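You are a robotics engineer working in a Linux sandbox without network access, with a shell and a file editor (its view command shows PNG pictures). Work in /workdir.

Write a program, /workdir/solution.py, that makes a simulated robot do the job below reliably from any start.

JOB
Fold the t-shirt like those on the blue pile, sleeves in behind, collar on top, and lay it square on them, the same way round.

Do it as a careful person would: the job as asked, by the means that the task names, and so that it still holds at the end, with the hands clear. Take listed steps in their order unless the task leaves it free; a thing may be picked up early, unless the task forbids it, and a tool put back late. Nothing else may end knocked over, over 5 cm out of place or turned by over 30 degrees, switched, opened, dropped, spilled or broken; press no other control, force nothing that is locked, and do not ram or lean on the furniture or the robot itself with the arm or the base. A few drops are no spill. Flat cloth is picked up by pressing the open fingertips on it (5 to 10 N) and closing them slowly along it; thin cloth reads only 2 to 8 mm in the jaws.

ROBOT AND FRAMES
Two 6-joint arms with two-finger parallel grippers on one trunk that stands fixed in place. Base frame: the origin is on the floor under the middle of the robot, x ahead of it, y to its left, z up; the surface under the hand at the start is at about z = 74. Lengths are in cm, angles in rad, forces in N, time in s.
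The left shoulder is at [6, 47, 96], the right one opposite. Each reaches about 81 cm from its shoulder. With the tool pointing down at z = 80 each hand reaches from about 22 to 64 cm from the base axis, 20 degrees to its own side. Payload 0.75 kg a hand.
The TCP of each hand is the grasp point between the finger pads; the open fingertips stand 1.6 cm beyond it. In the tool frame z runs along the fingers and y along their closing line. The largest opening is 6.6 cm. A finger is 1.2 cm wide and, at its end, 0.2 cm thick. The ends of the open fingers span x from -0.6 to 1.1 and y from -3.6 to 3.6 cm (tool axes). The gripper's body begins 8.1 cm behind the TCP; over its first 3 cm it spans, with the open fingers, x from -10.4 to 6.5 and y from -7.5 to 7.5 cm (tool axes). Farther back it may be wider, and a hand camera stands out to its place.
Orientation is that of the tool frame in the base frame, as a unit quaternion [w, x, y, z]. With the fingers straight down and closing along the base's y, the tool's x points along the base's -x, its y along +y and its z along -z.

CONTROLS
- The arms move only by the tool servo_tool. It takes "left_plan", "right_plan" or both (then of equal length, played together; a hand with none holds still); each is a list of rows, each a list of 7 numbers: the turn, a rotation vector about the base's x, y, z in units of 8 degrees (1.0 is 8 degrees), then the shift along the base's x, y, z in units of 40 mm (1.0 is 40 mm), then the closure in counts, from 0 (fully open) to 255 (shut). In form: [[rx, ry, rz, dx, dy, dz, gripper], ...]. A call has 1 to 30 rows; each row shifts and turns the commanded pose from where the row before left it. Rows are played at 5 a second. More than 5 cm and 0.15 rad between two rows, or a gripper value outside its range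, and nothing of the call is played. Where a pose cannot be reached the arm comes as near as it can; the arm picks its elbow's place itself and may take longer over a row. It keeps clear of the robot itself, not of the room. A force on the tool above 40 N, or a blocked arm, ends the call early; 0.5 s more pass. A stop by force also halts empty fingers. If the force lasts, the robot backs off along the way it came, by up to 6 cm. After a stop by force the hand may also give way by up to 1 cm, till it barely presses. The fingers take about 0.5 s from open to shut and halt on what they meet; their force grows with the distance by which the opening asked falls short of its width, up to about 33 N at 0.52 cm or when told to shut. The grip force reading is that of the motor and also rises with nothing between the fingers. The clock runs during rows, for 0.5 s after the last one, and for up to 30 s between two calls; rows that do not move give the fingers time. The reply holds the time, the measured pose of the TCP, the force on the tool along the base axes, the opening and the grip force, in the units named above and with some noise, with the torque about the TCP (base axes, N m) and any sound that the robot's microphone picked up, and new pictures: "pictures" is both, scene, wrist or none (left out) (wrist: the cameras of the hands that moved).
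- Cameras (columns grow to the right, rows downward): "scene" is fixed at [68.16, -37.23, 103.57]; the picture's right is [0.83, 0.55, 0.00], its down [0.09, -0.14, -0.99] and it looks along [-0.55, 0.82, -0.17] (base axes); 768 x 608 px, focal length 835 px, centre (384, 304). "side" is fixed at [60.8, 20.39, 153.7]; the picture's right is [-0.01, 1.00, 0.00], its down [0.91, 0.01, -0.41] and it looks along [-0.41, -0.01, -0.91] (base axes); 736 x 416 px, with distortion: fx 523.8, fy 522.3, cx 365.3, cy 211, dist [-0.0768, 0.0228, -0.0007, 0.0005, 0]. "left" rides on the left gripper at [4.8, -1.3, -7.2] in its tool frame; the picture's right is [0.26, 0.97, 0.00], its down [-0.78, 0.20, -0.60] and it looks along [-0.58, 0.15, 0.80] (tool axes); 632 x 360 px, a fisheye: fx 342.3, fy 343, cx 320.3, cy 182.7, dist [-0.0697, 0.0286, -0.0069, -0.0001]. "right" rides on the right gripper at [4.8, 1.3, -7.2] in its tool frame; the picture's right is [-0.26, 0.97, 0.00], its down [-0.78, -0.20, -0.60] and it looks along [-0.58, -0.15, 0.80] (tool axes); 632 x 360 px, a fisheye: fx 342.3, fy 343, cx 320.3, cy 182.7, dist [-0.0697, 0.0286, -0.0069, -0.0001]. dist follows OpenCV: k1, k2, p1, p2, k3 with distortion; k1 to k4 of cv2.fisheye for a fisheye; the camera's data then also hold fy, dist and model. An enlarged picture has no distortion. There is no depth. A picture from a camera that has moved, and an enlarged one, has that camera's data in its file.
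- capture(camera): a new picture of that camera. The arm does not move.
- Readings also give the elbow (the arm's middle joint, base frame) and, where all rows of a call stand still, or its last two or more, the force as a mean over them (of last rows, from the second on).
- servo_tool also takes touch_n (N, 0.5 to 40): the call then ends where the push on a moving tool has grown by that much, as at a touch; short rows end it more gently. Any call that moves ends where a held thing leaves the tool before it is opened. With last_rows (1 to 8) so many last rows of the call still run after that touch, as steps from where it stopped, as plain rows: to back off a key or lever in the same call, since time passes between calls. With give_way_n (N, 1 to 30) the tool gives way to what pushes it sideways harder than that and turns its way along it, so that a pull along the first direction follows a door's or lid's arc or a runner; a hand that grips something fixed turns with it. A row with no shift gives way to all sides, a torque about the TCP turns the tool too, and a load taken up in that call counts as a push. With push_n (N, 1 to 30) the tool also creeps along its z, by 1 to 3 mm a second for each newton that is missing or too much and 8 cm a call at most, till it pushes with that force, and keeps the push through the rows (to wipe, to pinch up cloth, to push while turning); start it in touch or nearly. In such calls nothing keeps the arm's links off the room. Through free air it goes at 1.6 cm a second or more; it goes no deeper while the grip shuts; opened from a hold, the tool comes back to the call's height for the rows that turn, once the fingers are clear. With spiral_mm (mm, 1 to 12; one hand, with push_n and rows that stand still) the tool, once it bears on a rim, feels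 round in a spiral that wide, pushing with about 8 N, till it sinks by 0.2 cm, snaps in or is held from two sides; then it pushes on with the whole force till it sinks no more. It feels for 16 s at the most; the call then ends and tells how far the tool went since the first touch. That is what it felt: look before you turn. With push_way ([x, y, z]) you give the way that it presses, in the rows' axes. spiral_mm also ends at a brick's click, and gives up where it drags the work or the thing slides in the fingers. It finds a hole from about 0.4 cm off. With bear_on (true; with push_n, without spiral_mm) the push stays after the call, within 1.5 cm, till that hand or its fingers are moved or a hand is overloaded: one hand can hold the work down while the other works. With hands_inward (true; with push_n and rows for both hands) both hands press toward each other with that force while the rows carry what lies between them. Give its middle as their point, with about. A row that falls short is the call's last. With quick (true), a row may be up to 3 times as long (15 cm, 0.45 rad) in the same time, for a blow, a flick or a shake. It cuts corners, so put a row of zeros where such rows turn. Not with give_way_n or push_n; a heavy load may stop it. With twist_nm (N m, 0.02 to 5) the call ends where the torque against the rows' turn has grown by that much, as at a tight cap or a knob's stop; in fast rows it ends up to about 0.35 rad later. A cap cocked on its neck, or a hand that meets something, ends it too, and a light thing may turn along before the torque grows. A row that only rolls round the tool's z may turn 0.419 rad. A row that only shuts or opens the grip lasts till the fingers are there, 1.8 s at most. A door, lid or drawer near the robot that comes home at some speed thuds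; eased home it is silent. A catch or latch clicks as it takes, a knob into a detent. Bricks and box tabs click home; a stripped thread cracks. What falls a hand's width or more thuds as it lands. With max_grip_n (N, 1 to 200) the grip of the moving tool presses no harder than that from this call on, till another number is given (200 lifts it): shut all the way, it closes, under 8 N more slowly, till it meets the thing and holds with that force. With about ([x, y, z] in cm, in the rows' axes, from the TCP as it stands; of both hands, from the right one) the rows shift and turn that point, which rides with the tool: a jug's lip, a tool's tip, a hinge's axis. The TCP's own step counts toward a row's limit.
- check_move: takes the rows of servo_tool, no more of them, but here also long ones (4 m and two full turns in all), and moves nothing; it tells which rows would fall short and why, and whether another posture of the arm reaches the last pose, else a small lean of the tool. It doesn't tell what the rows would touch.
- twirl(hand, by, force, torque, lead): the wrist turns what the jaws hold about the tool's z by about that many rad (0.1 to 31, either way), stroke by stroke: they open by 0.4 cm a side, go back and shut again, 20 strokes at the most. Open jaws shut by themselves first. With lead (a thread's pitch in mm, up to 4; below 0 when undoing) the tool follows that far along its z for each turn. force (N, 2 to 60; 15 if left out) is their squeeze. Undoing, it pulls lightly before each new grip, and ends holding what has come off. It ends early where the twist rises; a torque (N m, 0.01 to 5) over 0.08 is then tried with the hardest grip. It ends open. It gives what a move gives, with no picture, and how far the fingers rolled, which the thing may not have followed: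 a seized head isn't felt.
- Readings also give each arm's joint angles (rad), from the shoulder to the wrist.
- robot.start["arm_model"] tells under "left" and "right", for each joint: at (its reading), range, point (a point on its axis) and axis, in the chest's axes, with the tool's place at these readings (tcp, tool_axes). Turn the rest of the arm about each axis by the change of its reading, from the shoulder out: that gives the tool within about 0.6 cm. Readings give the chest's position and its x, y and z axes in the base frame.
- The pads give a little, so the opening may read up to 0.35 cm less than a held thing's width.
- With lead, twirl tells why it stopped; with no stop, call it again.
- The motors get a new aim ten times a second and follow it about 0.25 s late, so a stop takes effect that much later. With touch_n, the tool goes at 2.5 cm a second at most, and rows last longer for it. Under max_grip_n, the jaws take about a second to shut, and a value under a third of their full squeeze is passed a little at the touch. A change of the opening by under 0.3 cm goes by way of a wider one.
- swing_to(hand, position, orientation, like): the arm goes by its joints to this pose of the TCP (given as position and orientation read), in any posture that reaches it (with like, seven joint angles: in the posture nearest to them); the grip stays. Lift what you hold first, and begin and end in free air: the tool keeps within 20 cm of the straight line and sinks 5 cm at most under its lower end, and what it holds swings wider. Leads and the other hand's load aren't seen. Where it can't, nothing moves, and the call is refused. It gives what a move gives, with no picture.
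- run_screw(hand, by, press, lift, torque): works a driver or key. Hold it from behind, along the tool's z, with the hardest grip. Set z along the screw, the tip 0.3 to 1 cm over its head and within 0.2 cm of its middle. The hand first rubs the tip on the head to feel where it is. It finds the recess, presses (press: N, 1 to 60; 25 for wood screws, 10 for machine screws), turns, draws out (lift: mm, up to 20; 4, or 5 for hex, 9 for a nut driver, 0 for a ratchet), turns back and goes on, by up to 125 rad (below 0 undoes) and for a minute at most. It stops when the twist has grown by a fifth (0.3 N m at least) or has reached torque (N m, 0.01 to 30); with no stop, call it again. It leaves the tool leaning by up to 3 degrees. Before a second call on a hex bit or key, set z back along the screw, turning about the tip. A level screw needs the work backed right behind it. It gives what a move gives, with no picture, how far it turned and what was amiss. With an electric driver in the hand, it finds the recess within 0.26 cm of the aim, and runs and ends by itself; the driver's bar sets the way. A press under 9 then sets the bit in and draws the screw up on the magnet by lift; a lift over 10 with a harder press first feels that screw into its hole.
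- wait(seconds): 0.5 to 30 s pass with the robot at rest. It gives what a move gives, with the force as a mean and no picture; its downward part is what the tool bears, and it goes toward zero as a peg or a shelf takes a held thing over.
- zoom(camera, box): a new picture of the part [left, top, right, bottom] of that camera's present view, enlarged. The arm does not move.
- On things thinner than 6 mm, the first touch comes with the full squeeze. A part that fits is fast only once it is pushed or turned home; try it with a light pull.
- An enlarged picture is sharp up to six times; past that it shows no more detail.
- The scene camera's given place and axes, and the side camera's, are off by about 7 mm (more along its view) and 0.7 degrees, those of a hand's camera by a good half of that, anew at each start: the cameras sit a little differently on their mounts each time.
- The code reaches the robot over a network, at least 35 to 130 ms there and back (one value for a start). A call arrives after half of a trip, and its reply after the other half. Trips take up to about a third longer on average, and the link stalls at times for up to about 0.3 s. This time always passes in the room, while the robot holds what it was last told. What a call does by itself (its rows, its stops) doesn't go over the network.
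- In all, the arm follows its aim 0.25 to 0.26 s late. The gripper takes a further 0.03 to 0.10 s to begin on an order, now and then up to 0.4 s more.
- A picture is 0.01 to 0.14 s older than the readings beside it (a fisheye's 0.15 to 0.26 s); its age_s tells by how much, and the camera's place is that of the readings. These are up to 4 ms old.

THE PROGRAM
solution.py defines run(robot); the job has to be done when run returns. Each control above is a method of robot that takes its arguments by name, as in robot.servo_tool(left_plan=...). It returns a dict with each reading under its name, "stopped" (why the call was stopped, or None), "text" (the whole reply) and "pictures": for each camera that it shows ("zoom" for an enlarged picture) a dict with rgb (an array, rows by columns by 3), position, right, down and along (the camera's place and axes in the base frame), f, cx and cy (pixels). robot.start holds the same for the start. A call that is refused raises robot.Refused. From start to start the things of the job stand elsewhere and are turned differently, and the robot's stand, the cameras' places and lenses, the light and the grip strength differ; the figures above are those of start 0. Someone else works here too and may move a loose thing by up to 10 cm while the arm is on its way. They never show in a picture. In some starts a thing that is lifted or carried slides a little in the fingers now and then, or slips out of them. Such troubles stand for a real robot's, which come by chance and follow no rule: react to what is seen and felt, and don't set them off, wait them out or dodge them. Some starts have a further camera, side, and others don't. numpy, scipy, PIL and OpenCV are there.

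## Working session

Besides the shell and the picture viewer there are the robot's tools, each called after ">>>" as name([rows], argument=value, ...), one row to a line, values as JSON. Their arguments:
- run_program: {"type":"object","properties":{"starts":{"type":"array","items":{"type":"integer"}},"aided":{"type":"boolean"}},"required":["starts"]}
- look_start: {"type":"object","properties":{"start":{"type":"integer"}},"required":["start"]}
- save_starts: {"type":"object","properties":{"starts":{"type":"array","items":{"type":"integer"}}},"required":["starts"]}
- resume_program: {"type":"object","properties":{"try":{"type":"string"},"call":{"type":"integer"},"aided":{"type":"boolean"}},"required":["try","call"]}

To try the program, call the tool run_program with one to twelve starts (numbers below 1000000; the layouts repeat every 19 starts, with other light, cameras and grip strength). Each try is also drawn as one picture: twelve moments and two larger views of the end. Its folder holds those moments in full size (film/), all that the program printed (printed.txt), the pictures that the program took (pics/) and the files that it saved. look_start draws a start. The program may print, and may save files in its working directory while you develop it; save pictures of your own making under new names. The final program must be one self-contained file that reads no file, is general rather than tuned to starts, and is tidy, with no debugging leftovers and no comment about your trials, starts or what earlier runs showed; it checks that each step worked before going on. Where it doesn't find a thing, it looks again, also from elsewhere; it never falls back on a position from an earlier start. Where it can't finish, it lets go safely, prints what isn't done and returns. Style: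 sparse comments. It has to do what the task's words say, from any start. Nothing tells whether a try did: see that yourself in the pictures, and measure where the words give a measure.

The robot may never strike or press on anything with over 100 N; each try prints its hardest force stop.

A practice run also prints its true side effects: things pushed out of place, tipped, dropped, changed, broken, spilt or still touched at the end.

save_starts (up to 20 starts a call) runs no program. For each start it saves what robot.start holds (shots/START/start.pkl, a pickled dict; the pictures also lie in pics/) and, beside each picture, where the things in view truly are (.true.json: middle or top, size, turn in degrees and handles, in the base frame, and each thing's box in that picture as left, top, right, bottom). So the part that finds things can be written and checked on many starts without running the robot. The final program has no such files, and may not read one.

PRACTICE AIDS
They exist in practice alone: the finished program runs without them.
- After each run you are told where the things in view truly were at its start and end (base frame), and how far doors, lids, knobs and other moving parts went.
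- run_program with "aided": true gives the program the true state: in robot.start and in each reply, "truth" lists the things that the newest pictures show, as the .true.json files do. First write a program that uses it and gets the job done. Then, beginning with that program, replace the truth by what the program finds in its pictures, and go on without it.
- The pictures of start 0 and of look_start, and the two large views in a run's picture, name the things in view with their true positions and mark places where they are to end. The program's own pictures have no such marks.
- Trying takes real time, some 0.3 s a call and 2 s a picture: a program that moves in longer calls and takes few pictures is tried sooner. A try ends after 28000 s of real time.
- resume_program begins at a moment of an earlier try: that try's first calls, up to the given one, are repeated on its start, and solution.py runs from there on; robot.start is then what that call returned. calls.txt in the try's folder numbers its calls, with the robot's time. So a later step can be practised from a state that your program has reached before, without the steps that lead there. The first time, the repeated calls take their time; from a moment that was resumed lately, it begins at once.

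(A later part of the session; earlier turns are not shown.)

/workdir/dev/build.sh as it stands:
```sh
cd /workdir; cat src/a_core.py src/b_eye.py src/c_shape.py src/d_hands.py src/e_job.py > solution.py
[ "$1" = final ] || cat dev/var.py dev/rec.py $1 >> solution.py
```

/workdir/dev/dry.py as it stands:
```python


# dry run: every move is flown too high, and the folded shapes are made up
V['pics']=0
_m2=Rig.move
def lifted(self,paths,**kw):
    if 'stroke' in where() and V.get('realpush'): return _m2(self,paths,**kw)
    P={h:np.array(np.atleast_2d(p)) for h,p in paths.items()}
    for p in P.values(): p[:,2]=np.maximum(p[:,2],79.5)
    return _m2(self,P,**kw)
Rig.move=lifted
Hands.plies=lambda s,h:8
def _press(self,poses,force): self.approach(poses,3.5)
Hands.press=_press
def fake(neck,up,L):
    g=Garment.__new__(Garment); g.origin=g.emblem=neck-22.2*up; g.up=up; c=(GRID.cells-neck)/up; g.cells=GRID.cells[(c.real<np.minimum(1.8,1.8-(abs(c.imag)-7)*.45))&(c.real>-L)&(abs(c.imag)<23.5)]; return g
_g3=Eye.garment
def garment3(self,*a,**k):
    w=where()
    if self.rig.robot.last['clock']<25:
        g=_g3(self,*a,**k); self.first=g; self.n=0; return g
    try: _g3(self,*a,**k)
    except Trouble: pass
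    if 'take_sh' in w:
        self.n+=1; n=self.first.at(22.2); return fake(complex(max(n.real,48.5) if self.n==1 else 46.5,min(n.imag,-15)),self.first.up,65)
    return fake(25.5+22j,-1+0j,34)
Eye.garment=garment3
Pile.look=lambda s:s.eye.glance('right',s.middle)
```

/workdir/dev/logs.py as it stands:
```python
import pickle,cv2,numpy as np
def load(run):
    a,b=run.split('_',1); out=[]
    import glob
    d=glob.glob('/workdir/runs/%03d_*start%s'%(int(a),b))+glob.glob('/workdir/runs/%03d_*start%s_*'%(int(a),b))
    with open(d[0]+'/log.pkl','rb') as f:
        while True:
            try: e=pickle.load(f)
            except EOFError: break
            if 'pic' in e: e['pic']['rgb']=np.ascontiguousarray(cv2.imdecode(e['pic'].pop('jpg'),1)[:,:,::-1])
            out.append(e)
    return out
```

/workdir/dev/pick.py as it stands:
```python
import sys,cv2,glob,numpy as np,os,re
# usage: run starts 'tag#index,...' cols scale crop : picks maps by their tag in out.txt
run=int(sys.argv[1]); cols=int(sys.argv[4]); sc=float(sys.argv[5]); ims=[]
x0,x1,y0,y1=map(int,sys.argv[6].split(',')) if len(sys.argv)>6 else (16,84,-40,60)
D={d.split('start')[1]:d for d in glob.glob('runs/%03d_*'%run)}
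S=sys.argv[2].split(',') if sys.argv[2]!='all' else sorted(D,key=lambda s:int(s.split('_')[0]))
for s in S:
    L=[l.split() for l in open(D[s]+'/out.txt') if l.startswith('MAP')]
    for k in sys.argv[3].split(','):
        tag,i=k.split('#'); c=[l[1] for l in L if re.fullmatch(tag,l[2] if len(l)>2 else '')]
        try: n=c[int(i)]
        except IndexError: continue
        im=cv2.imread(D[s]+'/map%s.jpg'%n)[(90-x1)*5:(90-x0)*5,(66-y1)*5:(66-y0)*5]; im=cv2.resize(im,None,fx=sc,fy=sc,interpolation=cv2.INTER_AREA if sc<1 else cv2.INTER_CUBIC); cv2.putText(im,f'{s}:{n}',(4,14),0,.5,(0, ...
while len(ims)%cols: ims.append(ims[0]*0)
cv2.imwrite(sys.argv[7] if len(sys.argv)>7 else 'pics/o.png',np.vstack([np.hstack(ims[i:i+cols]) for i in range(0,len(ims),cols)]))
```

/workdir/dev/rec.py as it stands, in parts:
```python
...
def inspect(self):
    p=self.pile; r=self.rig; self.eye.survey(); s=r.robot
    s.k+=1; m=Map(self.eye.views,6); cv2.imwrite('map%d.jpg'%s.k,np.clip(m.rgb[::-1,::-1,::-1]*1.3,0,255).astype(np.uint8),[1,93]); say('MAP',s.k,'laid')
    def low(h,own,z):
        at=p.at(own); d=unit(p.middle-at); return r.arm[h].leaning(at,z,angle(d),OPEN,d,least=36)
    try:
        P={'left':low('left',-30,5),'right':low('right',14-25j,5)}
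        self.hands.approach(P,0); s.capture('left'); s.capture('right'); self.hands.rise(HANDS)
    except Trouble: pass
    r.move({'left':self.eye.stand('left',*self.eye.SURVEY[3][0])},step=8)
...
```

```bash
cd /workdir && sed -i 's/^Pile.look=.*/Pile.follow=lambda s:0/' dev/dry.py && sh dev/build.sh dev/dry.py && python dev/fake.py 11_12 && grep -v '^    [TP]' /tmp/f/out.txt | sed 's/err=.*op/op/;s/.lifted//' | cut -c1-150
```

```text
11_12 187.60000000000005 9.49186396598816
layout 12 None wall 4681.767413854599
MAP 1 __init__.garment3
errors [-0.2  0.2  0.2  0.1  0.7 -2. ] [-0.8  0.3  0.3  3.3  0.  -0.7]
   seen __init__.garment3 (41-46.4j) ang -1.8
   box __init__ (46.6-46.7j) ang -1.8  35.6 x 27.1 emblem (-5.6+0.1j)
   seen __init__.top_shirt.garment3 (41.4-46.2j) ang -0.6
   seen shirt.garment3 (45.5+5.8j) ang -100.7
   SHOULDER right [23.8 +7.5j 19.7+17.j  18.9+19.j  17.9+21.j ]
25 take_shoulders.take.pinch._press.approach t=20/4 r p=[ 58.2 -15.6  24.3] yaw=85 ln=19 op=4.0
26 take_shoulders.take.pinch._press.approach t=22/4 r p=[ 61.4 -13.8   5.5] yaw=85 ln=25 op=4.0
27 take_shoulders.take.pinch.shut t=23/4 r p=[ 61.4 -13.8   5.5] yaw=85 ln=25 op=0.33
   tip (1.4-7.1j) extent 23.5 42.3
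28 take_shoulders.open_sleeve.approach t=26/4 l p=[35.9  7.5 24.6] yaw=-15 ln=3 op=4.5
29 take_shoulders.open_sleeve.approach t=27/4 l p=[38.4  5.   5.7] yaw=-13 ln=1 op=4.5
30 take_shoulders.open_sleeve.settle t=28/4 l p=[38.4  5.   5.5] yaw=-13 ln=1 op=4.5
31 take_shoulders.open_sleeve.shut t=30/4 l p=[38.4  5.   5.5] yaw=-13 ln=1 op=0.33
32 take_shoulders.open_sleeve t=34/4 l p=[28.2  7.   6.5] yaw=-15 ln=2 op=0.33
32 take_shoulders.open_sleeve t=34/4 r p=[ 67.8 -13.5   5.5] yaw=87 ln=32 op=0.33
33 take_shoulders.open_sleeve t=35/4 l p=[28.2  7.   7.5] yaw=-15 ln=2 op=4.0
34 take_shoulders.open_sleeve.rise t=36/4 l p=[28.1  6.4 22.6] yaw=-17 ln=3 op=4.0
MAP 2 take_shoulders.look_at_shoulder.shirt.garment3
   TROUBLE take_shoulders.look_at_shoulder.shirt.garment3.garment.__init__._t ('the print of a shirt is not to be seen',)
   SHOULDER left [23.9 -6.3j 19.5-17.j  18.6-19.j  17.8-21.j ]
41 take_shoulders.take.pinch._press.approach t=43/5 l p=[30.6 -8.1 24.7] yaw=60 ln=16 op=4.0
42 take_shoulders.take.pinch._press.approach t=45/5 l p=[30.8 -7.6  5.5] yaw=62 ln=3 op=4.0
43 take_shoulders.take.pinch.shut t=47/5 l p=[30.8 -7.6  5.5] yaw=62 ln=3 op=0.33
45 fold_across.carry t=55/5 l p=[25.4 40.2 64.6] yaw=-17 ln=43 op=0.33
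45 fold_across.carry t=55/5 r p=[25.6  5.1 64.3] yaw=10 ln=75 op=0.33
46 fold_across.carry t=60/5 l p=[61.7 40.  30.2] yaw=-17 ln=16 op=0.33
46 fold_across.carry t=60/5 r p=[61.6  5.3 29.9] yaw=12 ln=63 op=0.33
47 fold_across.carry t=64/5 l p=[31.6 40.   5.5] yaw=-17 ln=2 op=0.33
47 fold_across.carry t=64/5 r p=[31.2  5.4  5.5] yaw=12 ln=4 op=0.33
48 fold_across t=65/5 l p=[31.1 40.   6.5] yaw=-17 ln=2 op=4.0
48 fold_across t=65/5 r p=[30.7  5.4  6.5] yaw=12 ln=4 op=4.0
49 fold_across.rise t=66/5 l p=[31.4 39.6 22.5] yaw=-19 ln=3 op=4.0
49 fold_across.rise t=66/5 r p=[30.9  5.7 22.2] yaw=12 ln=10 op=4.0
MAP 3 shirt.garment3
   seen shirt.garment3 (47+23.5j) ang 179.2
   HALF below 11.7 skew 0.0 print -0.0 axis -0.0 collar [23.9+6.5j 23.9-6.5j] emblem (-0+0j) hems [-1.5 -2.j  14. -21.1j]
62 slide.stroke.approach t=78/5 r p=[ 44.  -62.5  24.2] yaw=92 ln=11 op=6.6
63 slide.stroke.approach t=79/5 r p=[ 47.5 -64.1   5.5] yaw=91 ln=12 op=6.6
64 slide.stroke t=83/5 r p=[ 46.5 -51.1   5.5] yaw=89 ln=12 op=6.6
65 slide.stroke.rise t=85/5 r p=[ 42.8 -50.6  22.2] yaw=91 ln=11 op=6.6
70 slide.stroke.approach t=93/6 r p=[ 30.8 -49.7  24.2] yaw=91 ln=12 op=6.6
71 slide.stroke.approach t=95/6 r p=[ 34.5 -50.3   5.5] yaw=90 ln=13 op=6.6
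72 slide.stroke t=99/6 r p=[ 28.2 -27.5   5.5] yaw=44 ln=7 op=6.6
73 slide.stroke.rise t=100/6 r p=[ 28.5 -27.2  22.2] yaw=45 ln=7 op=6.6
MAP 4 shirt.garment3
   seen shirt.garment3 (47+23.5j) ang 179.2
   HALF below 11.7 skew 0.0 print -0.0 axis -0.0 collar [23.9+6.5j 23.9-6.5j] emblem (-0+0j) hems [-1.5 -2.j  14. -21.1j]
92 fold_sides.pinch._press.approach t=117/7 l p=[53.9  7.8 24.7] yaw=-184 ln=21 op=6.0
92 fold_sides.pinch._press.approach t=117/7 r p=[32.9  7.4 24.3] yaw=2 ln=17 op=6.0
93 fold_sides.pinch._press.approach t=119/7 l p=[57.   5.9  5.5] yaw=-182 ln=26 op=6.0
93 fold_sides.pinch._press.approach t=119/7 r p=[32.8  7.1  5.5] yaw=2 ln=23 op=6.0
94 fold_sides.pinch.shut t=121/7 l p=[57.   5.9  5.5] yaw=-182 ln=26 op=0.33
94 fold_sides.pinch.shut t=121/7 r p=[32.8  7.1  5.5] yaw=2 ln=23 op=0.33
95 fold_sides.carry t=122/7 l p=[57.7  7.1 12.8] yaw=-184 ln=21 op=0.33
95 fold_sides.carry t=122/7 r p=[32.3  9.5 12.3] yaw=3 ln=24 op=0.33
97 fold_sides.carry t=130/7 l p=[ 41.5 -10.9  54.1] yaw=-51 ln=76 op=0.33
97 fold_sides.carry t=130/7 r p=[ 58.3 -29.9  53.4] yaw=134 ln=54 op=0.33
98 fold_sides.carry t=132/7 l p=[ 25.8 -24.2  33.5] yaw=-51 ln=60 op=0.33
98 fold_sides.carry t=132/7 r p=[ 42.8 -43.2  32.8] yaw=135 ln=14 op=0.33
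99 fold_sides.carry t=136/7 l p=[47.2 -6.8  6.2] yaw=-51 ln=25 op=0.33
99 fold_sides.carry t=136/7 r p=[ 63.9 -25.3   5.6] yaw=136 ln=17 op=0.33
100 fold_sides t=137/7 l p=[48.  -6.1  6.2] yaw=-51 ln=25 op=2.5
100 fold_sides t=137/7 r p=[ 64.7 -24.7   5.6] yaw=136 ln=18 op=2.5
101 fold_sides.rise t=138/7 l p=[48.3 -1.2 22.7] yaw=-53 ln=22 op=2.5
101 fold_sides.rise t=138/7 r p=[ 64.3 -23.4  22.3] yaw=136 ln=21 op=2.5
MAP 5 laid
114 inspect.approach t=151/7 l p=[28.9 -3.9 24.8] yaw=-54 ln=27 op=6.6
114 inspect.approach t=151/7 r p=[ 34.9 -51.5  24.3] yaw=75 ln=26 op=6.6
115 inspect.approach t=153/7 l p=[29.  -3.3  5.7] yaw=-52 ln=36 op=6.6
115 inspect.approach t=153/7 r p=[ 38.6 -52.3   5.5] yaw=73 ln=34 op=6.6
118 inspect.rise t=154/7 l p=[28.9 -3.9 22.8] yaw=-54 ln=27 op=6.6
118 inspect.rise t=154/7 r p=[ 34.9 -51.5  22.3] yaw=75 ln=26 op=6.6
119 inspect t=157/7 l p=[56.3 18.  44. ] yaw=109 ln=41 op=6.6
MAP 6 top_shirt.garment3
   TROUBLE top_shirt.garment3.garment.__init__._t ('the print of a shirt is not to be seen',)
124 slide.stroke.approach t=163/8 r p=[ 28.8 -13.   24.2] yaw=-46 ln=13 op=6.6
125 slide.stroke.approach t=165/8 r p=[ 28.6 -13.4   5.5] yaw=-47 ln=16 op=6.6
126 slide.stroke t=168/8 r p=[ 28.4 -17.8   5.5] yaw=-39 ln=16 op=6.6
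127 slide.stroke.rise t=169/8 r p=[ 28.6 -17.5  22.2] yaw=-37 ln=12 op=6.6
132 slide.stroke.approach t=176/9 r p=[51.7 -9.9 24.2] yaw=49 ln=12 op=6.6
133 slide.stroke.approach t=178/9 r p=[54.6 -7.7  5.5] yaw=49 ln=10 op=6.6
134 slide.stroke t=183/9 r p=[ 38.6 -28.7   5.5] yaw=91 ln=17 op=6.6
135 slide.stroke.rise t=184/9 r p=[ 35.5 -30.4  22.2] yaw=93 ln=14 op=6.6
```

```bash
cd /workdir && sed -i "s/low('left',-30,5)/low('left',-30,8)/" dev/rec.py && sh dev/build.sh && python -c "import solution"
```

```text
(no output)
```

>>> run_program(starts=[37,35,32,26,20,23,25,28,29,30,22,34], aided=true)

```text
start 37: the program ran to its end; ended at 211 s after 186 calls; force stops 0; side effects: none; picture: runs/012_start37/film.png
truly, at the start (base frame, cm): blue work t-shirt middle [47.7, 16.0, 74.7], its own corners (two of the hem, then the upper outer ends) [[47.0, 26.7, 76.7], [27.5, 41.7, 74.2], [42.6, 6.2, 77.1], [62.6, -1.5, 76.2]], the middle of its top edge [48.5, -14.0, 74.2], 67% lying open; folded blue t-shirt middle [43.3, -40.7, 76.9], turned -88.0 degrees
truly, at the end (base frame, cm): blue work t-shirt middle [40.0, -41.7, 79.2], its own corners (two of the hem, then the upper outer ends) [[57.1, -29.1, 78.2], [50.4, -37.4, 78.1], [38.8, -38.3, 78.1], [40.2, -36.4, 79.0]], the middle of its top edge [57.3, -45.2, 78.6], 30% lying open
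truly, parts that move: mailer left inner wall turns from 90 (shut) to 0 (open) degrees: -0 at the start, -0 to -0 on the way, -0 at the end; mailer left wall top turns from 90 (shut) to 0 (open) degrees: -0 at the start, -0 to -0 on the way, -0 at the end; mailer left outer wall turns from 90 (shut) to 0 (open) degrees: -0 at the start, -0 to -0 on the way, -0 at the end; mailer left front ear turns from 90 (shut) to 0 (open) degrees: -0 at the start, -0 to -0 on the way, -0 at the end; mailer left back ear turns from 90 (shut) to 0 (open) degrees: 0 at the start, 0 to 0 on the way, 0 at the end; mailer front wall turns from 90 (shut) to 0 (open) degrees: 0 at the start, 0 to 0 on the way, 0 at the end

start 35: the program ran to its end; ended at 235 s after 195 calls; force stops 0; side effects: none; picture: runs/012_start35/film.png
truly, at the start (base frame, cm): blue work t-shirt middle [46.4, 13.5, 74.7], its own corners (two of the hem, then the upper outer ends) [[45.2, 24.2, 76.7], [25.1, 38.3, 74.2], [41.7, 3.5, 77.1], [62.0, -3.3, 76.2]], the middle of its top edge [48.5, -16.4, 74.2], 68% lying open
truly, at the end (base frame, cm): blue work t-shirt middle [48.3, -43.4, 79.5], its own corners (two of the hem, then the upper outer ends) [[61.0, -30.0, 78.1], [59.5, -42.2, 78.1], [47.1, -40.7, 78.1], [52.5, -41.8, 79.6]], the middle of its top edge [64.9, -44.1, 78.3], 28% lying open
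truly, parts that move: mailer left inner wall turns from 90 (shut) to 0 (open) degrees: -0 at the start, -0 to -0 on the way, -0 at the end; mailer left wall top turns from 90 (shut) to 0 (open) degrees: -0 at the start, -0 to -0 on the way, -0 at the end; mailer left outer wall turns from 90 (shut) to 0 (open) degrees: -0 at the start, -0 to -0 on the way, -0 at the end; mailer left front ear turns from 90 (shut) to 0 (open) degrees: -0 at the start, -0 to -0 on the way, -0 at the end

start 32: the program ran to its end; ended at 223 s after 190 calls; force stops 0; side effects: none; picture: runs/012_start32/film.png
truly, at the start (base frame, cm): blue work t-shirt middle [45.2, 13.7, 74.7], its own corners (two of the hem, then the upper outer ends) [[44.3, 24.4, 76.7], [24.6, 39.0, 74.2], [40.3, 3.8, 77.1], [60.4, -3.5, 76.2]], the middle of its top edge [46.6, -16.3, 74.2], 67% lying open
truly, at the end (base frame, cm): blue work t-shirt middle [41.6, -43.9, 79.2], its own corners (two of the hem, then the upper outer ends) [[55.9, -32.1, 78.1], [52.8, -43.3, 78.1], [43.3, -43.6, 78.0], [45.8, -43.1, 78.9]], the middle of its top edge [58.8, -43.5, 78.3], 28% lying open; folded blue t-shirt middle [44.2, -43.7, 76.9], turned -87.0 degrees
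truly, parts that move: mailer left inner wall turns from 90 (shut) to 0 (open) degrees: -0 at the start, -0 to -0 on the way, -0 at the end; mailer left wall top turns from 90 (shut) to 0 (open) degrees: -0 at the start, -0 to -0 on the way, -0 at the end; mailer left outer wall turns from 90 (shut) to 0 (open) degrees: -0 at the start, -0 to -0 on the way, -0 at the end; mailer left front ear turns from 90 (shut) to 0 (open) degrees: -0 at the start, -0 to -0 on the way, -0 at the end

start 26: the program ran to its end; ended at 219 s after 188 calls; force stops 0; side effects: none; picture: runs/012_start26/film.png
truly, at the start (base frame, cm): blue work t-shirt middle [46.6, 12.0, 74.7], its own corners (two of the hem, then the upper outer ends) [[48.1, 22.6, 76.7], [32.3, 41.4, 74.2], [39.5, 3.5, 77.1], [57.4, -8.2, 76.2]], the middle of its top edge [41.0, -17.5, 74.2], 67% lying open
truly, at the end (base frame, cm): blue work t-shirt middle [46.6, -45.0, 79.2], its own corners (two of the hem, then the upper outer ends) [[59.1, -40.9, 78.2], [54.6, -41.2, 78.1], [51.9, -41.9, 78.0], [46.6, -37.0, 78.5]], the middle of its top edge [63.6, -49.6, 79.9], 28% lying open; folded blue t-shirt middle [49.2, -44.5, 76.9], turned -98.0 degrees
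truly, parts that move: mailer left inner wall turns from 90 (shut) to 0 (open) degrees: -0 at the start, -0 to -0 on the way, -0 at the end; mailer left wall top turns from 90 (shut) to 0 (open) degrees: -0 at the start, -0 to -0 on the way, -0 at the end; mailer left outer wall turns from 90 (shut) to 0 (open) degrees: -0 at the start, -0 to -0 on the way, -0 at the end; mailer left front ear turns from 90 (shut) to 0 (open) degrees: -0 at the start, -0 to -0 on the way, -0 at the end; mailer lid turns from 90 (shut) to 0 (open) degrees: -0 at the start, -0 to -0 on the way, -0 at the end

start 20: the program ran to its end; ended at 228 s after 193 calls; force stops 0; side effects: none; picture: runs/012_start20/film.png
truly, at the start (base frame, cm): blue work t-shirt middle [51.6, 13.2, 74.7], its own corners (two of the hem, then the upper outer ends) [[51.1, 23.9, 76.7], [31.9, 39.3, 74.2], [46.3, 3.5, 77.1], [66.1, -4.6, 76.2]], the middle of its top edge [51.7, -16.8, 74.2], 67% lying open
truly, at the end (base frame, cm): blue work t-shirt middle [49.2, -41.1, 79.4], its own corners (two of the hem, then the upper outer ends) [[63.2, -30.7, 78.1], [58.7, -37.2, 78.0], [52.3, -38.7, 78.0], [47.5, -34.1, 78.7]], the middle of its top edge [66.4, -45.6, 78.6], 29% lying open; folded blue t-shirt middle [51.9, -40.8, 76.9], turned -97.0 degrees; folded blue t-shirt middle [52.6, -41.3, 74.9], turned -101.0 degrees
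truly, parts that move: mailer left inner wall turns from 90 (shut) to 0 (open) degrees: -0 at the start, -0 to -0 on the way, -0 at the end; mailer left wall top turns from 90 (shut) to 0 (open) degrees: -0 at the start, -0 to -0 on the way, -0 at the end; mailer left outer wall turns from 90 (shut) to 0 (open) degrees: -0 at the start, -0 to -0 on the way, -0 at the end; mailer left front ear turns from 90 (shut) to 0 (open) degrees: -0 at the start, -0 to -0 on the way, -0 at the end

start 23: the program ran to its end; ended at 142 s after 118 calls; force stops 0; side effects: shop tee is still touched; picture: runs/012_start23/film.png
truly, at the start (base frame, cm): blue work t-shirt middle [41.7, 17.2, 74.7], its own corners (two of the hem, then the upper outer ends) [[41.6, 27.9, 76.7], [23.0, 43.9, 74.2], [36.1, 7.6, 77.1], [55.6, -1.2, 76.2]], the middle of its top edge [40.9, -12.9, 74.2], 67% lying open
truly, at the end (base frame, cm): blue work t-shirt middle [46.6, 22.0, 84.1], its own corners (two of the hem, then the upper outer ends) [[31.5, 0.9, 74.3], [34.5, 46.1, 74.5], [57.0, 21.8, 103.1], [38.6, 20.6, 76.5]], the middle of its top edge [47.0, 23.5, 94.3], 29% lying open; folded blue t-shirt middle [46.6, -41.7, 76.9], turned -91.0 degrees
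Not done: no shirt is to be seen

start 25: the program ran to its end; ended at 314 s after 259 calls; force stops 1, the hardest at 44 N; side effects: none; picture: runs/012_start25/film.png
truly, at the start (base frame, cm): blue work t-shirt middle [50.5, 10.0, 74.7], its own corners (two of the hem, then the upper outer ends) [[50.5, 20.7, 76.7], [32.3, 37.0, 74.2], [44.7, 0.5, 77.1], [64.0, -8.6, 76.2]], the middle of its top edge [49.1, -20.0, 74.2], 67% lying open
truly, at the end (base frame, cm): blue work t-shirt middle [47.7, -43.4, 79.9], its own corners (two of the hem, then the upper outer ends) [[52.0, -53.4, 78.4], [39.3, -27.5, 74.4], [57.2, -42.3, 78.0], [52.9, -42.5, 79.5]], the middle of its top edge [66.7, -46.7, 78.1], 26% lying open; folded blue t-shirt middle [52.9, -45.0, 76.9], turned -95.0 degrees
truly, parts that move: mailer left inner wall turns from 90 (shut) to 0 (open) degrees: -0 at the start, -0 to -0 on the way, -0 at the end; mailer left wall top turns from 90 (shut) to 0 (open) degrees: -0 at the start, -0 to -0 on the way, -0 at the end; mailer left outer wall turns from 90 (shut) to 0 (open) degrees: -0 at the start, -0 to -0 on the way, -0 at the end; mailer left front ear turns from 90 (shut) to 0 (open) degrees: -0 at the start, -0 to -0 on the way, -0 at the end

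start 28: the program ran to its end; ended at 300 s after 214 calls; force stops 0; side effects: none; picture: runs/012_start28/film.png
truly, at the start (base frame, cm): blue work t-shirt middle [47.0, 15.9, 74.7], its own corners (two of the hem, then the upper outer ends) [[48.0, 26.6, 76.7], [31.4, 44.6, 74.2], [40.3, 7.1, 77.1], [58.6, -3.9, 76.2]], the middle of its top edge [42.7, -13.8, 74.2], 68% lying open
truly, at the end (base frame, cm): blue work t-shirt middle [37.0, -47.1, 79.3], its own corners (two of the hem, then the upper outer ends) [[33.6, -53.1, 80.0], [36.4, -48.6, 78.3], [44.7, -43.0, 78.0], [36.7, -40.9, 78.2]], the middle of its top edge [57.5, -40.8, 78.1], 28% lying open; folded blue t-shirt middle [44.8, -44.9, 76.9], turned -69.0 degrees
truly, parts that move: mailer left inner wall turns from 90 (shut) to 0 (open) degrees: -0 at the start, -0 to -0 on the way, -0 at the end; mailer left wall top turns from 90 (shut) to 0 (open) degrees: -0 at the start, -0 to -0 on the way, -0 at the end; mailer left outer wall turns from 90 (shut) to 0 (open) degrees: -0 at the start, -0 to -0 on the way, -0 at the end; mailer left front ear turns from 90 (shut) to 0 (open) degrees: -0 at the start, -0 to -0 on the way, -0 at the end; mailer lid turns from 90 (shut) to 0 (open) degrees: -0 at the start, -0 to -0 on the way, -0 at the end
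Not done: the pile did not slide to its place

start 29: the program ran to its end; ended at 230 s after 191 calls; force stops 0; side effects: none; picture: runs/012_start29/film.png
truly, at the start (base frame, cm): blue work t-shirt middle [44.3, 10.7, 74.7], its own corners (two of the hem, then the upper outer ends) [[43.9, 21.4, 76.7], [25.1, 37.2, 74.2], [38.8, 1.1, 77.1], [58.4, -7.3, 76.2]], the middle of its top edge [43.9, -19.3, 74.2], 67% lying open
truly, at the end (base frame, cm): blue work t-shirt middle [38.8, -43.7, 79.3], its own corners (two of the hem, then the upper outer ends) [[51.9, -30.8, 79.0], [47.4, -36.3, 78.1], [44.7, -41.4, 78.0], [39.3, -40.0, 80.1]], the middle of its top edge [56.1, -45.5, 78.1], 29% lying open
truly, parts that move: mailer left inner wall turns from 90 (shut) to 0 (open) degrees: -0 at the start, -0 to -0 on the way, -0 at the end

start 30: the program ran to its end; ended at 256 s after 199 calls; force stops 0; side effects: none; picture: runs/012_start30/film.png
truly, at the start (base frame, cm): blue work t-shirt middle [44.8, 13.6, 74.7], its own corners (two of the hem, then the upper outer ends) [[45.3, 24.3, 76.7], [27.7, 41.4, 74.2], [38.6, 4.4, 77.1], [57.6, -5.5, 76.2]], the middle of its top edge [42.2, -16.3, 74.2], 68% lying open
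truly, at the end (base frame, cm): blue work t-shirt middle [40.7, -44.9, 79.9], its own corners (two of the hem, then the upper outer ends) [[43.4, -50.4, 80.9], [42.0, -43.1, 78.1], [48.9, -41.9, 78.0], [46.1, -40.8, 80.7]], the middle of its top edge [61.9, -44.9, 78.1], 29% lying open
truly, parts that move: mailer left inner wall turns from 90 (shut) to 0 (open) degrees: -0 at the start, -0 to -0 on the way, -0 at the end; mailer left wall top turns from 90 (shut) to 0 (open) degrees: -0 at the start, -0 to -0 on the way, -0 at the end; mailer left outer wall turns from 90 (shut) to 0 (open) degrees: -0 at the start, -0 to -0 on the way, -0 at the end; mailer left front ear turns from 90 (shut) to 0 (open) degrees: -0 at the start, -0 to -0 on the way, -0 at the end; mailer left back ear turns from 90 (shut) to 0 (open) degrees: 0 at the start, 0 to 0 on the way, 0 at the end; mailer left lid wing turns from 90 (shut) to 0 (open) degrees: 0 at the start, 0 to 0 on the way, 0 at the end; mailer back wall turns from 90 (shut) to 0 (open) degrees: -0 at the start, -0 to -0 on the way, -0 at the end; mailer lid turns from 90 (shut) to 0 (open) degrees: -0 at the start, -0 to -0 on the way, -0 at the end

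start 22: the program ran to its end; ended at 209 s after 175 calls; force stops 0; side effects: none; picture: runs/012_start22/film.png
truly, at the start (base frame, cm): blue work t-shirt middle [51.9, 12.0, 74.7], its own corners (two of the hem, then the upper outer ends) [[50.5, 22.6, 76.7], [30.2, 36.4, 74.2], [47.4, 1.9, 77.1], [67.8, -4.5, 76.2]], the middle of its top edge [54.6, -17.9, 74.2], 67% lying open; folded blue t-shirt middle [42.6, -43.8, 76.9], turned -98.0 degrees
truly, at the end (base frame, cm): blue work t-shirt middle [40.0, -45.4, 79.3], its own corners (two of the hem, then the upper outer ends) [[55.4, -38.7, 78.1], [53.3, -44.4, 78.1], [44.8, -43.9, 78.0], [42.5, -44.7, 79.8]], the middle of its top edge [56.8, -49.1, 78.5], 29% lying open; folded blue t-shirt middle [41.9, -44.4, 76.9], turned -96.0 degrees
truly, parts that move: mailer left inner wall turns from 90 (shut) to 0 (open) degrees: -0 at the start, -0 to -0 on the way, -0 at the end; mailer left wall top turns from 90 (shut) to 0 (open) degrees: -0 at the start, -0 to -0 on the way, -0 at the end; mailer left outer wall turns from 90 (shut) to 0 (open) degrees: -0 at the start, -0 to -0 on the way, -0 at the end; mailer left front ear turns from 90 (shut) to 0 (open) degrees: -0 at the start, -0 to -0 on the way, -0 at the end

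start 34: the program ran to its end; ended at 256 s after 199 calls; force stops 0; side effects: none; picture: runs/012_start34/film.png
truly, at the start (base frame, cm): blue work t-shirt middle [47.8, 13.0, 74.7], its own corners (two of the hem, then the upper outer ends) [[46.4, 23.6, 76.7], [25.9, 37.3, 74.2], [43.4, 2.8, 77.1], [63.8, -3.5, 76.2]], the middle of its top edge [50.6, -16.9, 74.2], 67% lying open
truly, at the end (base frame, cm): blue work t-shirt middle [40.7, -46.4, 79.2], its own corners (two of the hem, then the upper outer ends) [[50.2, -40.9, 78.4], [46.2, -38.9, 78.1], [45.6, -45.9, 78.0], [36.5, -42.5, 79.0]], the middle of its top edge [58.3, -46.2, 79.4], 26% lying open
truly, parts that move: mailer left inner wall turns from 90 (shut) to 0 (open) degrees: -0 at the start, -0 to -0 on the way, -0 at the end; mailer left outer wall turns from 90 (shut) to 0 (open) degrees: -0 at the start, -0 to -0 on the way, -0 at the end; mailer left front ear turns from 90 (shut) to 0 (open) degrees: -0 at the start, -0 to -0 on the way, -0 at the end; mailer left lid wing turns from 90 (shut) to 0 (open) degrees: 0 at the start, 0 to 0 on the way, 0 at the end; mailer back wall turns from 90 (shut) to 0 (open) degrees: -0 at the start, -0 to -0 on the way, -0 at the end; mailer lid turns from 90 (shut) to 0 (open) degrees: -0 at the start, -0 to -0 on the way, -0 at the end; mailer tuck flap turns from 90 (shut) to 0 (open) degrees: -0 at the start, -0 to -0 on the way, -0 at the end
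```

```bash
cd /workdir && cat > dev/sum.sh <<'E'
cd /workdir
for d in $(ls -d runs/$(printf %03d $1)_*); do echo "== ${d#*start} $(head -1 $d/out.txt | sed 's/ wall.*//') $(cat $d/printed.txt | grep -i 'not done')"; grep 'SHOULDER\|HALF\|TROUBLE\|STOP\|NOTE' $d/out.txt | cut -c1-170 | tr -s ' '; grep 'shut t=\|carry t=' $d/out.txt | sed 's/.*\.\([a-z]\)[a-z]* t=[^ ]* \([lr]\) p=.*op=/\1\2/;s/0\././' | tr '\n' ' '; echo; done
E
sh dev/sum.sh 12; python dev/final.py 12 | grep end; python dev/pick.py 12 all '.*look_at_shoulder.*#0' 6 0.9 14,66,-30,26 pics/a.png;  python dev/pick.py 12 all 'shirt#0' 4 1.0 16,68,-12,58 pics/b.png; python dev/pick.py 12 all 'laid#0' 4 1.2 20,76,-54,2 pics/c.png
```

```text
== 20 layout 1 {'U': 19.5, 'bite': 3, 'sh_in': 2, 'stretch': 1} 
 SHOULDER left [23.6 -8.1j 19.5-17.j 18.6-19.j 17.5-21.j ]
 SHOULDER right [23.9 +7.5j 19.9+17.j 19.2+19.j 18.5+21.j ]
 HALF below 10.9 skew -5.2 print -3.5 axis -3.9 collar [23.2+7.7j 24. -7.8j] emblem -1.1j hems [16.4+18.1j 16.6-24.6j]
 HALF below 10.9 skew -4.7 print -3.2 axis -4.2 collar [23.3+7.7j 24.1-7.7j] emblem -1j hems [16.3+18.3j 16.7-24.5j]
sl.26 sl.43 sr.19 sr.29 cl.34 cr.26 cl.31 cr.26 cl.31 cr.24 sl.67 sr.67 cl.65 cr.6 cl.48 cr.53 cl.48 cr.5 cl.48 cr.5 
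== 22 layout 3 {'stretch2': 0.3, 'untwist': 0} 
 SHOULDER left [22.8 -8.2j 18.9-17.j 17.8-19.j 16. -21.j ]
 SHOULDER right [24.3 +5.2j 20.7+17.j 20. +19.j 19.1+21.j ]
 HALF below 11.6 skew -1.3 print -2.3 axis -2.7 collar [23.1+7.6j 23.4-7.6j] emblem -0.3j hems [16.8+21.4j 18.1-23.8j]
 HALF below 11.6 skew -1.3 print -2.4 axis -3.0 collar [23.1+7.7j 23.5-7.7j] emblem -0.3j hems [16.7+21.5j 18.3-23.7j]
sl.23 sl.47 sr.23 sr.31 cl.43 cr.27 cl.43 cr.27 cl.43 cr.27 sl.62 sr.62 cl.43 cr.51 cl.39 cr.47 cl.39 cr.47 cl.39 cr.47 
== 23 layout 4 {'redo': 1} Not done: no shirt is to be seen
 SHOULDER right [23.9 +7.6j 19.6+17.j 18.7+19.j 17.9+21.j ]
 SHOULDER left [19.7 -9.j 13.4-17.j 9.6-19.j 6.7-21.j]
 HALF below 13.1 skew -7.5 print 1.4 axis 0.5 collar [22.1+7.3j 23. -7.3j] emblem -1.5j hems [12.4+16.3j 10.6-25.4j]
 SHOULDER left [23. -7.3j 18.9-17.j 17.7-19.j 16.3-21.j ]
 SHOULDER right [22.1 +7.3j 16. +17.j 12.4+19.j -0.2+21.j ]
 TROUBLE shirt.garment._t ('no shirt is to be seen',)
sr.35 sl.3 sl.7 cl.35 cr.32 cl.35 cr.32 cl.35 cr.32 sl.81 sr.24 cl.35 cr.24 cl.35 cr.24 cl.35 cr.24 
== 25 layout 6 {'redo': 1, 'arc': 1.3} 
 SHOULDER left [23.6 -8.1j 19.7-17.j 18.7-19.j 18. -21.j ]
 SHOULDER right [23.8 +6.5j 20.1+17.j 19.5+19.j 18.6+21.j ]
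 HALF below 10.1 skew 3.4 print -2.7 axis -4.2 collar [22.1 +8.3j 22.2-10.3j] emblem 0.7j hems [15.1+11.5j 20.8-18.8j]
 SHOULDER left [22.2-10.3j 22.2-17.j 20.1-19.j 16.8-21.j ]
 SHOULDER right [22.1 +8.3j 18.9+17.j 17.8+19.j 16. +21.j ]
 STOP stopped in row 3 (left hand): the force on the tool passed its limit at 44 N (the readings are from after the stop); the commanded pose is now the measured one []
 HALF below 8.5 skew 1.6 print -1.6 axis -3.7 collar [21.1+6.8j 20. -6.8j] emblem 0.3j hems [13.3-12.1j 17.9-20.j ]
 HALF below 8.4 skew 2.0 print -1.5 axis -4.0 collar [21.1+6.9j 20.1-6.9j] emblem 0.4j hems [13.3-12.j 18. -19.9j]
sl.23 sl.49 sr.32 cl.27 cr.31 cl.27 cr.31 cl.29 cr.29 sl.68 sr.32 cl.29 cr.29 cl.29 cr.29 cl.29 cr.27 sl.81 sr.43 sr.41 sr.41 cl.74 cr.41 cl.7 cr.4 cl.7 cr.4 cl.7 cr.4 
== 26 layout 7 {'stretch': 2.5} 
 SHOULDER right [23.8 +7.6j 19.7+17.j 18.7+19.j 17.7+21.j ]
 SHOULDER left [23.2 -7.2j 18.1-17.j 15.4-19.j 12.7-21.j ]
 HALF below 11.2 skew -8.7 print 2.5 axis -0.5 collar [21.8+7.j 23.7-7.2j] emblem (0.1-1.7j) hems [15.9+11.3j 12.4-27.8j]
 HALF below 11.2 skew -8.4 print 2.4 axis -0.2 collar [21.8+6.8j 23.7-7.1j] emblem (0.1-1.7j) hems [16. +11.2j 12.3-27.9j]
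sr.36 sl.26 sl.32 cl.31 cr.31 cl.31 cr.31 cl.31 cr.31 sl.41 sr.63 sl.77 cl.66 cr.61 cl.63 cr.49 cl.63 cr.48 cl.61 cr.48 
== 28 layout 9 {'taper': 1, 'wide': 1.2, 'stretch': 0.5} Not done: the pile did not slide to its place
 SHOULDER right [23.8 +7.4j 19.4+17.j 18.6+19.j 17.7+21.j ]
 SHOULDER left [23.3 -7.8j 17.8-17.j 15.9-19.j 13.8-21.j ]
 HALF below 11.4 skew -7.4 print 0.5 axis -1.6 collar [21.8+6.7j 24. -7.1j] emblem -1.5j hems [19.5+13.7j 13.9-24.9j]
 HALF below 11.4 skew -7.4 print 0.6 axis -1.6 collar [21.8+6.8j 24.1-7.1j] emblem -1.5j hems [19.5+13.7j 13.9-24.9j]
 TROUBLE slide._t ('the pile did not slide to its place',)
sr.24 sl.28 sl.63 cl.32 cr.24 cl.32 cr.24 cl.32 cr.24 sl.88 sr.38 sr.53 sr.56 cl.8 cr.49 cl.73 cr.32 cl.73 cr.32 cl.73 cr.32 
== 29 layout 10 {'U': 18, 'stretch2': 2.2} 
 SHOULDER right [23.9 +7.5j 19.6+17.j 18.8+19.j 17.8+21.j ]
 SHOULDER left [23.1 -7.8j 17. -17.j 14.2-19.j 11.8-21.j ]
 HALF below 13.1 skew -10.0 print 2.9 axis 2.2 collar [21.9+7.6j 21.9-7.8j] emblem (0.1-1.9j) hems [18.5+16.8j 12.1-22.5j]
 HALF below 13.1 skew -9.7 print 2.6 axis 2.0 collar [21.9+7.6j 21.9-7.8j] emblem (0.1-1.9j) hems [18.4+17.j 12.1-22.3j]
sr.53 sl.23 sl.74 cl.6 cr.3 cl.6 cr.3 cl.6 cr.3 sl.71 sr.39 sr.81 cl.69 cr.39 cl.57 cr.37 cl.57 cr.37 cl.55 cr.37 
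== 30 layout 11 {'arc': 1.75, 'arc_end': 120, 'f_in': 3.5} 
 SHOULDER right [23.8 +7.5j 19.3+17.j 18.8+19.j 17.7+21.j ]
 SHOULDER left [23.2 -7.4j 16.5-17.j 14.2-19.j 11.5-21.j ]
 HALF below 13.5 skew -8.3 print 5.6 axis 2.2 collar [21.5+7.2j 23.1-7.4j] emblem (0.1-1.6j) hems [14.6+15.3j 7. -22.6j]
 HALF below 13.3 skew -8.4 print 5.7 axis 2.2 collar [21.5+7.2j 23.1-7.4j] emblem (0.1-1.6j) hems [14.6+15.3j 7. -22.6j]
sr.68 sl.26 sl.58 cl.34 cr.29 cl.34 cr.29 cl.34 cr.29 sl.58 sr.43 sr.61 cl.55 cr.46 cl.53 cr.43 cl.53 cr.42 cl.51 cr.42 
== 32 layout 13 {'taper': 1, 'wide': 1.2, 'arc_up': 5} 
 SHOULDER left [22.9 -8.1j 18.8-17.j 18. -19.j 16.3-21.j ]
 SHOULDER right [23.7 +6.9j 19.8+17.j 18.9+19.j 18.2+21.j ]
 HALF below 11.1 skew -1.8 print -1.3 axis -0.3 collar [22.6+9.8j 21.9-7.8j] emblem -0.4j hems [18.9+21.9j 15.9-15.9j]
 HALF below 11.0 skew -1.4 print -1.3 axis -0.5 collar [22.5+9.j 21.8-7.7j] emblem -0.3j hems [18.8+22.1j 15.9-15.7j]
sl.25 sl.28 sr.3 cl.28 cr.28 cl.28 cr.25 cl.28 cr.25 sl.64 sr.39 sr.69 cl.62 cr.62 cl.62 cr.48 cl.62 cr.48 cl.62 cr.46 
== 34 layout 15 {'U': 19.5, 'bite': 3, 'sh_in': 2, 'stretch': 0, 'taper': 1.5, 'wide': 1} 
 SHOULDER left [22.9 -8.2j 19. -17.j 18.1-19.j 17.4-21.j ]
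 SHOULDER right [24.1 +7.4j 20.1+17.j 19.4+19.j 18.5+21.j ]
 HALF below 10.7 skew -6.0 print -2.0 axis -4.8 collar [21.3+6.8j 22.1-7.5j] emblem -1.1j hems [14.5+15.4j 19.1-26.4j]
 HALF below 10.9 skew -6.1 print -2.5 axis -4.7 collar [21.2+6.9j 22. -7.6j] emblem -1.1j hems [14.5+15.3j 19. -26.5j]
 TROUBLE fold_sides.carry.bar.leaning._t ('a place that is needed lies out of reach',)
sl.25 sl.36 sr.19 sr.29 cl.32 cr.26 cl.32 cr.25 cl.32 cr.24 sl.87 sr.74 cl.84 cr.7 cl.77 cr.64 cl.76 cr.63 cl.74 cr.63 
== 35 layout 16 {'arc': 1.75, 'stretch': 0.5} 
 SHOULDER left [22.4 -8.3j 18.5-17.j 17.2-19.j 15.3-21.j ]
 SHOULDER right [23.5 +6.8j 19.6+17.j 19. +19.j 18.3+21.j ]
 HALF below 11.4 skew -9.3 print -0.1 axis 1.8 collar [22.5+13.j 20.9 -6.2j] emblem (0.1-1.7j) hems [18.3+18.2j 9.9-15.9j]
 HALF below 11.6 skew -8.3 print -0.3 axis 0.9 collar [22.2+12.8j 20.7 -7.6j] emblem (0.1-1.5j) hems [18. +18.7j 10.1-15.5j]
sl.24 sl.29 sr.29 cl.29 cr.26 cl.29 cr.26 cl.29 cr.26 sl.67 sr.74 cl.65 cr.65 cl.53 cr.6 cl.5 cr.6 cl.5 cr.6 
== 37 layout 18 {} 
 SHOULDER left [23.4 -8.2j 19.2-17.j 18.2-19.j 17.1-21.j ]
 SHOULDER right [23.7 +6.1j 20. +17.j 19.5+19.j 18.6+21.j ]
 HALF below 10.5 skew -8.1 print -2.6 axis -1.2 collar [23.8+11.3j 23.1-10.j ] emblem (0.1-1.7j) hems [21.3+17.7j 19.1-27.1j]
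 HALF below 10.3 skew -6.9 print -2.2 axis -1.4 collar [23.7+11.8j 23.1 -9.6j] emblem -1.4j hems [21.2+17.9j 19.2-26.9j]
sl.25 sl.46 sr.42 cl.4 cr.38 cl.4 cr.38 cl.4 cr.38 sl.25 sr.4 sl.67 sr.4 sr.44 cl.65 cr.41 cl.62 cr.4 cl.62 cr.4 cl.61 cr.4 
  20  end (12.3,12.8) (-15.3,13.0) (-17.1,-14.0) (14.5,-15.2) neck (15.0,-3.0) z0.7 top 5.3 own (10.0,11.4) (6.3,4.4) (0.1,2.1) (-5.2,6.1) P0 1.4/2 P1 1.3/4
  22  end (14.4,12.4) (-15.9,13.2) (-16.1,-14.7) (15.1,-14.3) neck (15.3,-3.1) z0.6 top 4.9 own (12.8,7.1) (11.3,1.2) (2.8,0.8) (0.6,-0.2) P0 0.8/1 P1 0.9/2
  25  end (11.2,15.2) (-14.7,17.0) (-16.5,-11.4) (11.8,-13.2) neck (13.9,-0.5) z0.2 top 7.0 own (-0.2,-8.4) (-15.1,16.2) (4.0,3.1) (-0.2,2.5) P0 1.6/2 P1 0.6/1
  26  end (11.2,14.4) (-14.8,13.7) (-18.8,-14.9) (15.0,-14.0) neck (15.0,-3.0) z2.0 top 3.9 own (9.3,4.9) (4.9,4.0) (2.3,3.0) (-3.6,7.1) P0 1.6/3 P1 1.1/4
  28  end (10.4,15.7) (-14.3,18.1) (-23.0,-10.6) (12.2,-11.4) neck (13.3,-0.7) z0.2 top 6.5 own (-13.4,-3.6) (-9.2,-0.4) (0.6,1.8) (-6.1,6.6) P0 1.2/0 P1 1.6/1
  29  end (12.8,12.3) (-16.1,14.5) (-17.5,-12.6) (13.7,-15.8) neck (14.5,-2.8) z0.2 top 5.6 own (11.1,12.1) (6.3,6.9) (3.3,1.9) (-2.0,3.6) P0 1.2/1 P1 1.4/3
  30  end (11.6,15.4) (-15.8,13.2) (-18.9,-11.9) (17.6,-11.1) neck (16.1,-1.7) z0.2 top 7.3 own (-2.5,-6.9) (-3.8,0.5) (3.1,1.5) (0.3,2.7) P0 1.5/2 P1 1.7/0
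  32  end (13.9,15.6) (-17.6,13.8) (-17.0,-14.8) (15.2,-11.7) neck (14.6,-0.6) z0.4 top 5.8 own (12.3,11.0) (8.6,-0.1) (-0.9,0.1) (1.6,0.5) P0 1.2/2 P1 1.1/4
  34  end (11.0,15.0) (-14.6,16.2) (-17.5,-11.3) (12.7,-12.8) neck (14.4,-0.6) z1.5 top 6.2 own (7.0,5.7) (3.3,8.2) (1.9,1.3) (-6.7,5.8) P0 1.7/1 P1 2.3/1
  35  end (15.8,14.8) (-16.1,13.2) (-16.8,-12.5) (14.8,-11.6) neck (13.4,-3.6) z0.4 top 6.9 own (11.7,10.9) (8.4,-0.9) (-3.7,2.5) (1.5,0.6) P0 2.0/4 P1 1.0/5
  37  end (16.0,12.0) (-16.1,12.7) (-20.6,-14.0) (14.3,-14.3) neck (13.3,-6.1) z0.7 top 3.8 own (14.8,9.9) (7.3,2.4) (-4.3,2.7) (-2.8,4.4) P0 1.2/2 P1 0.2/4
```

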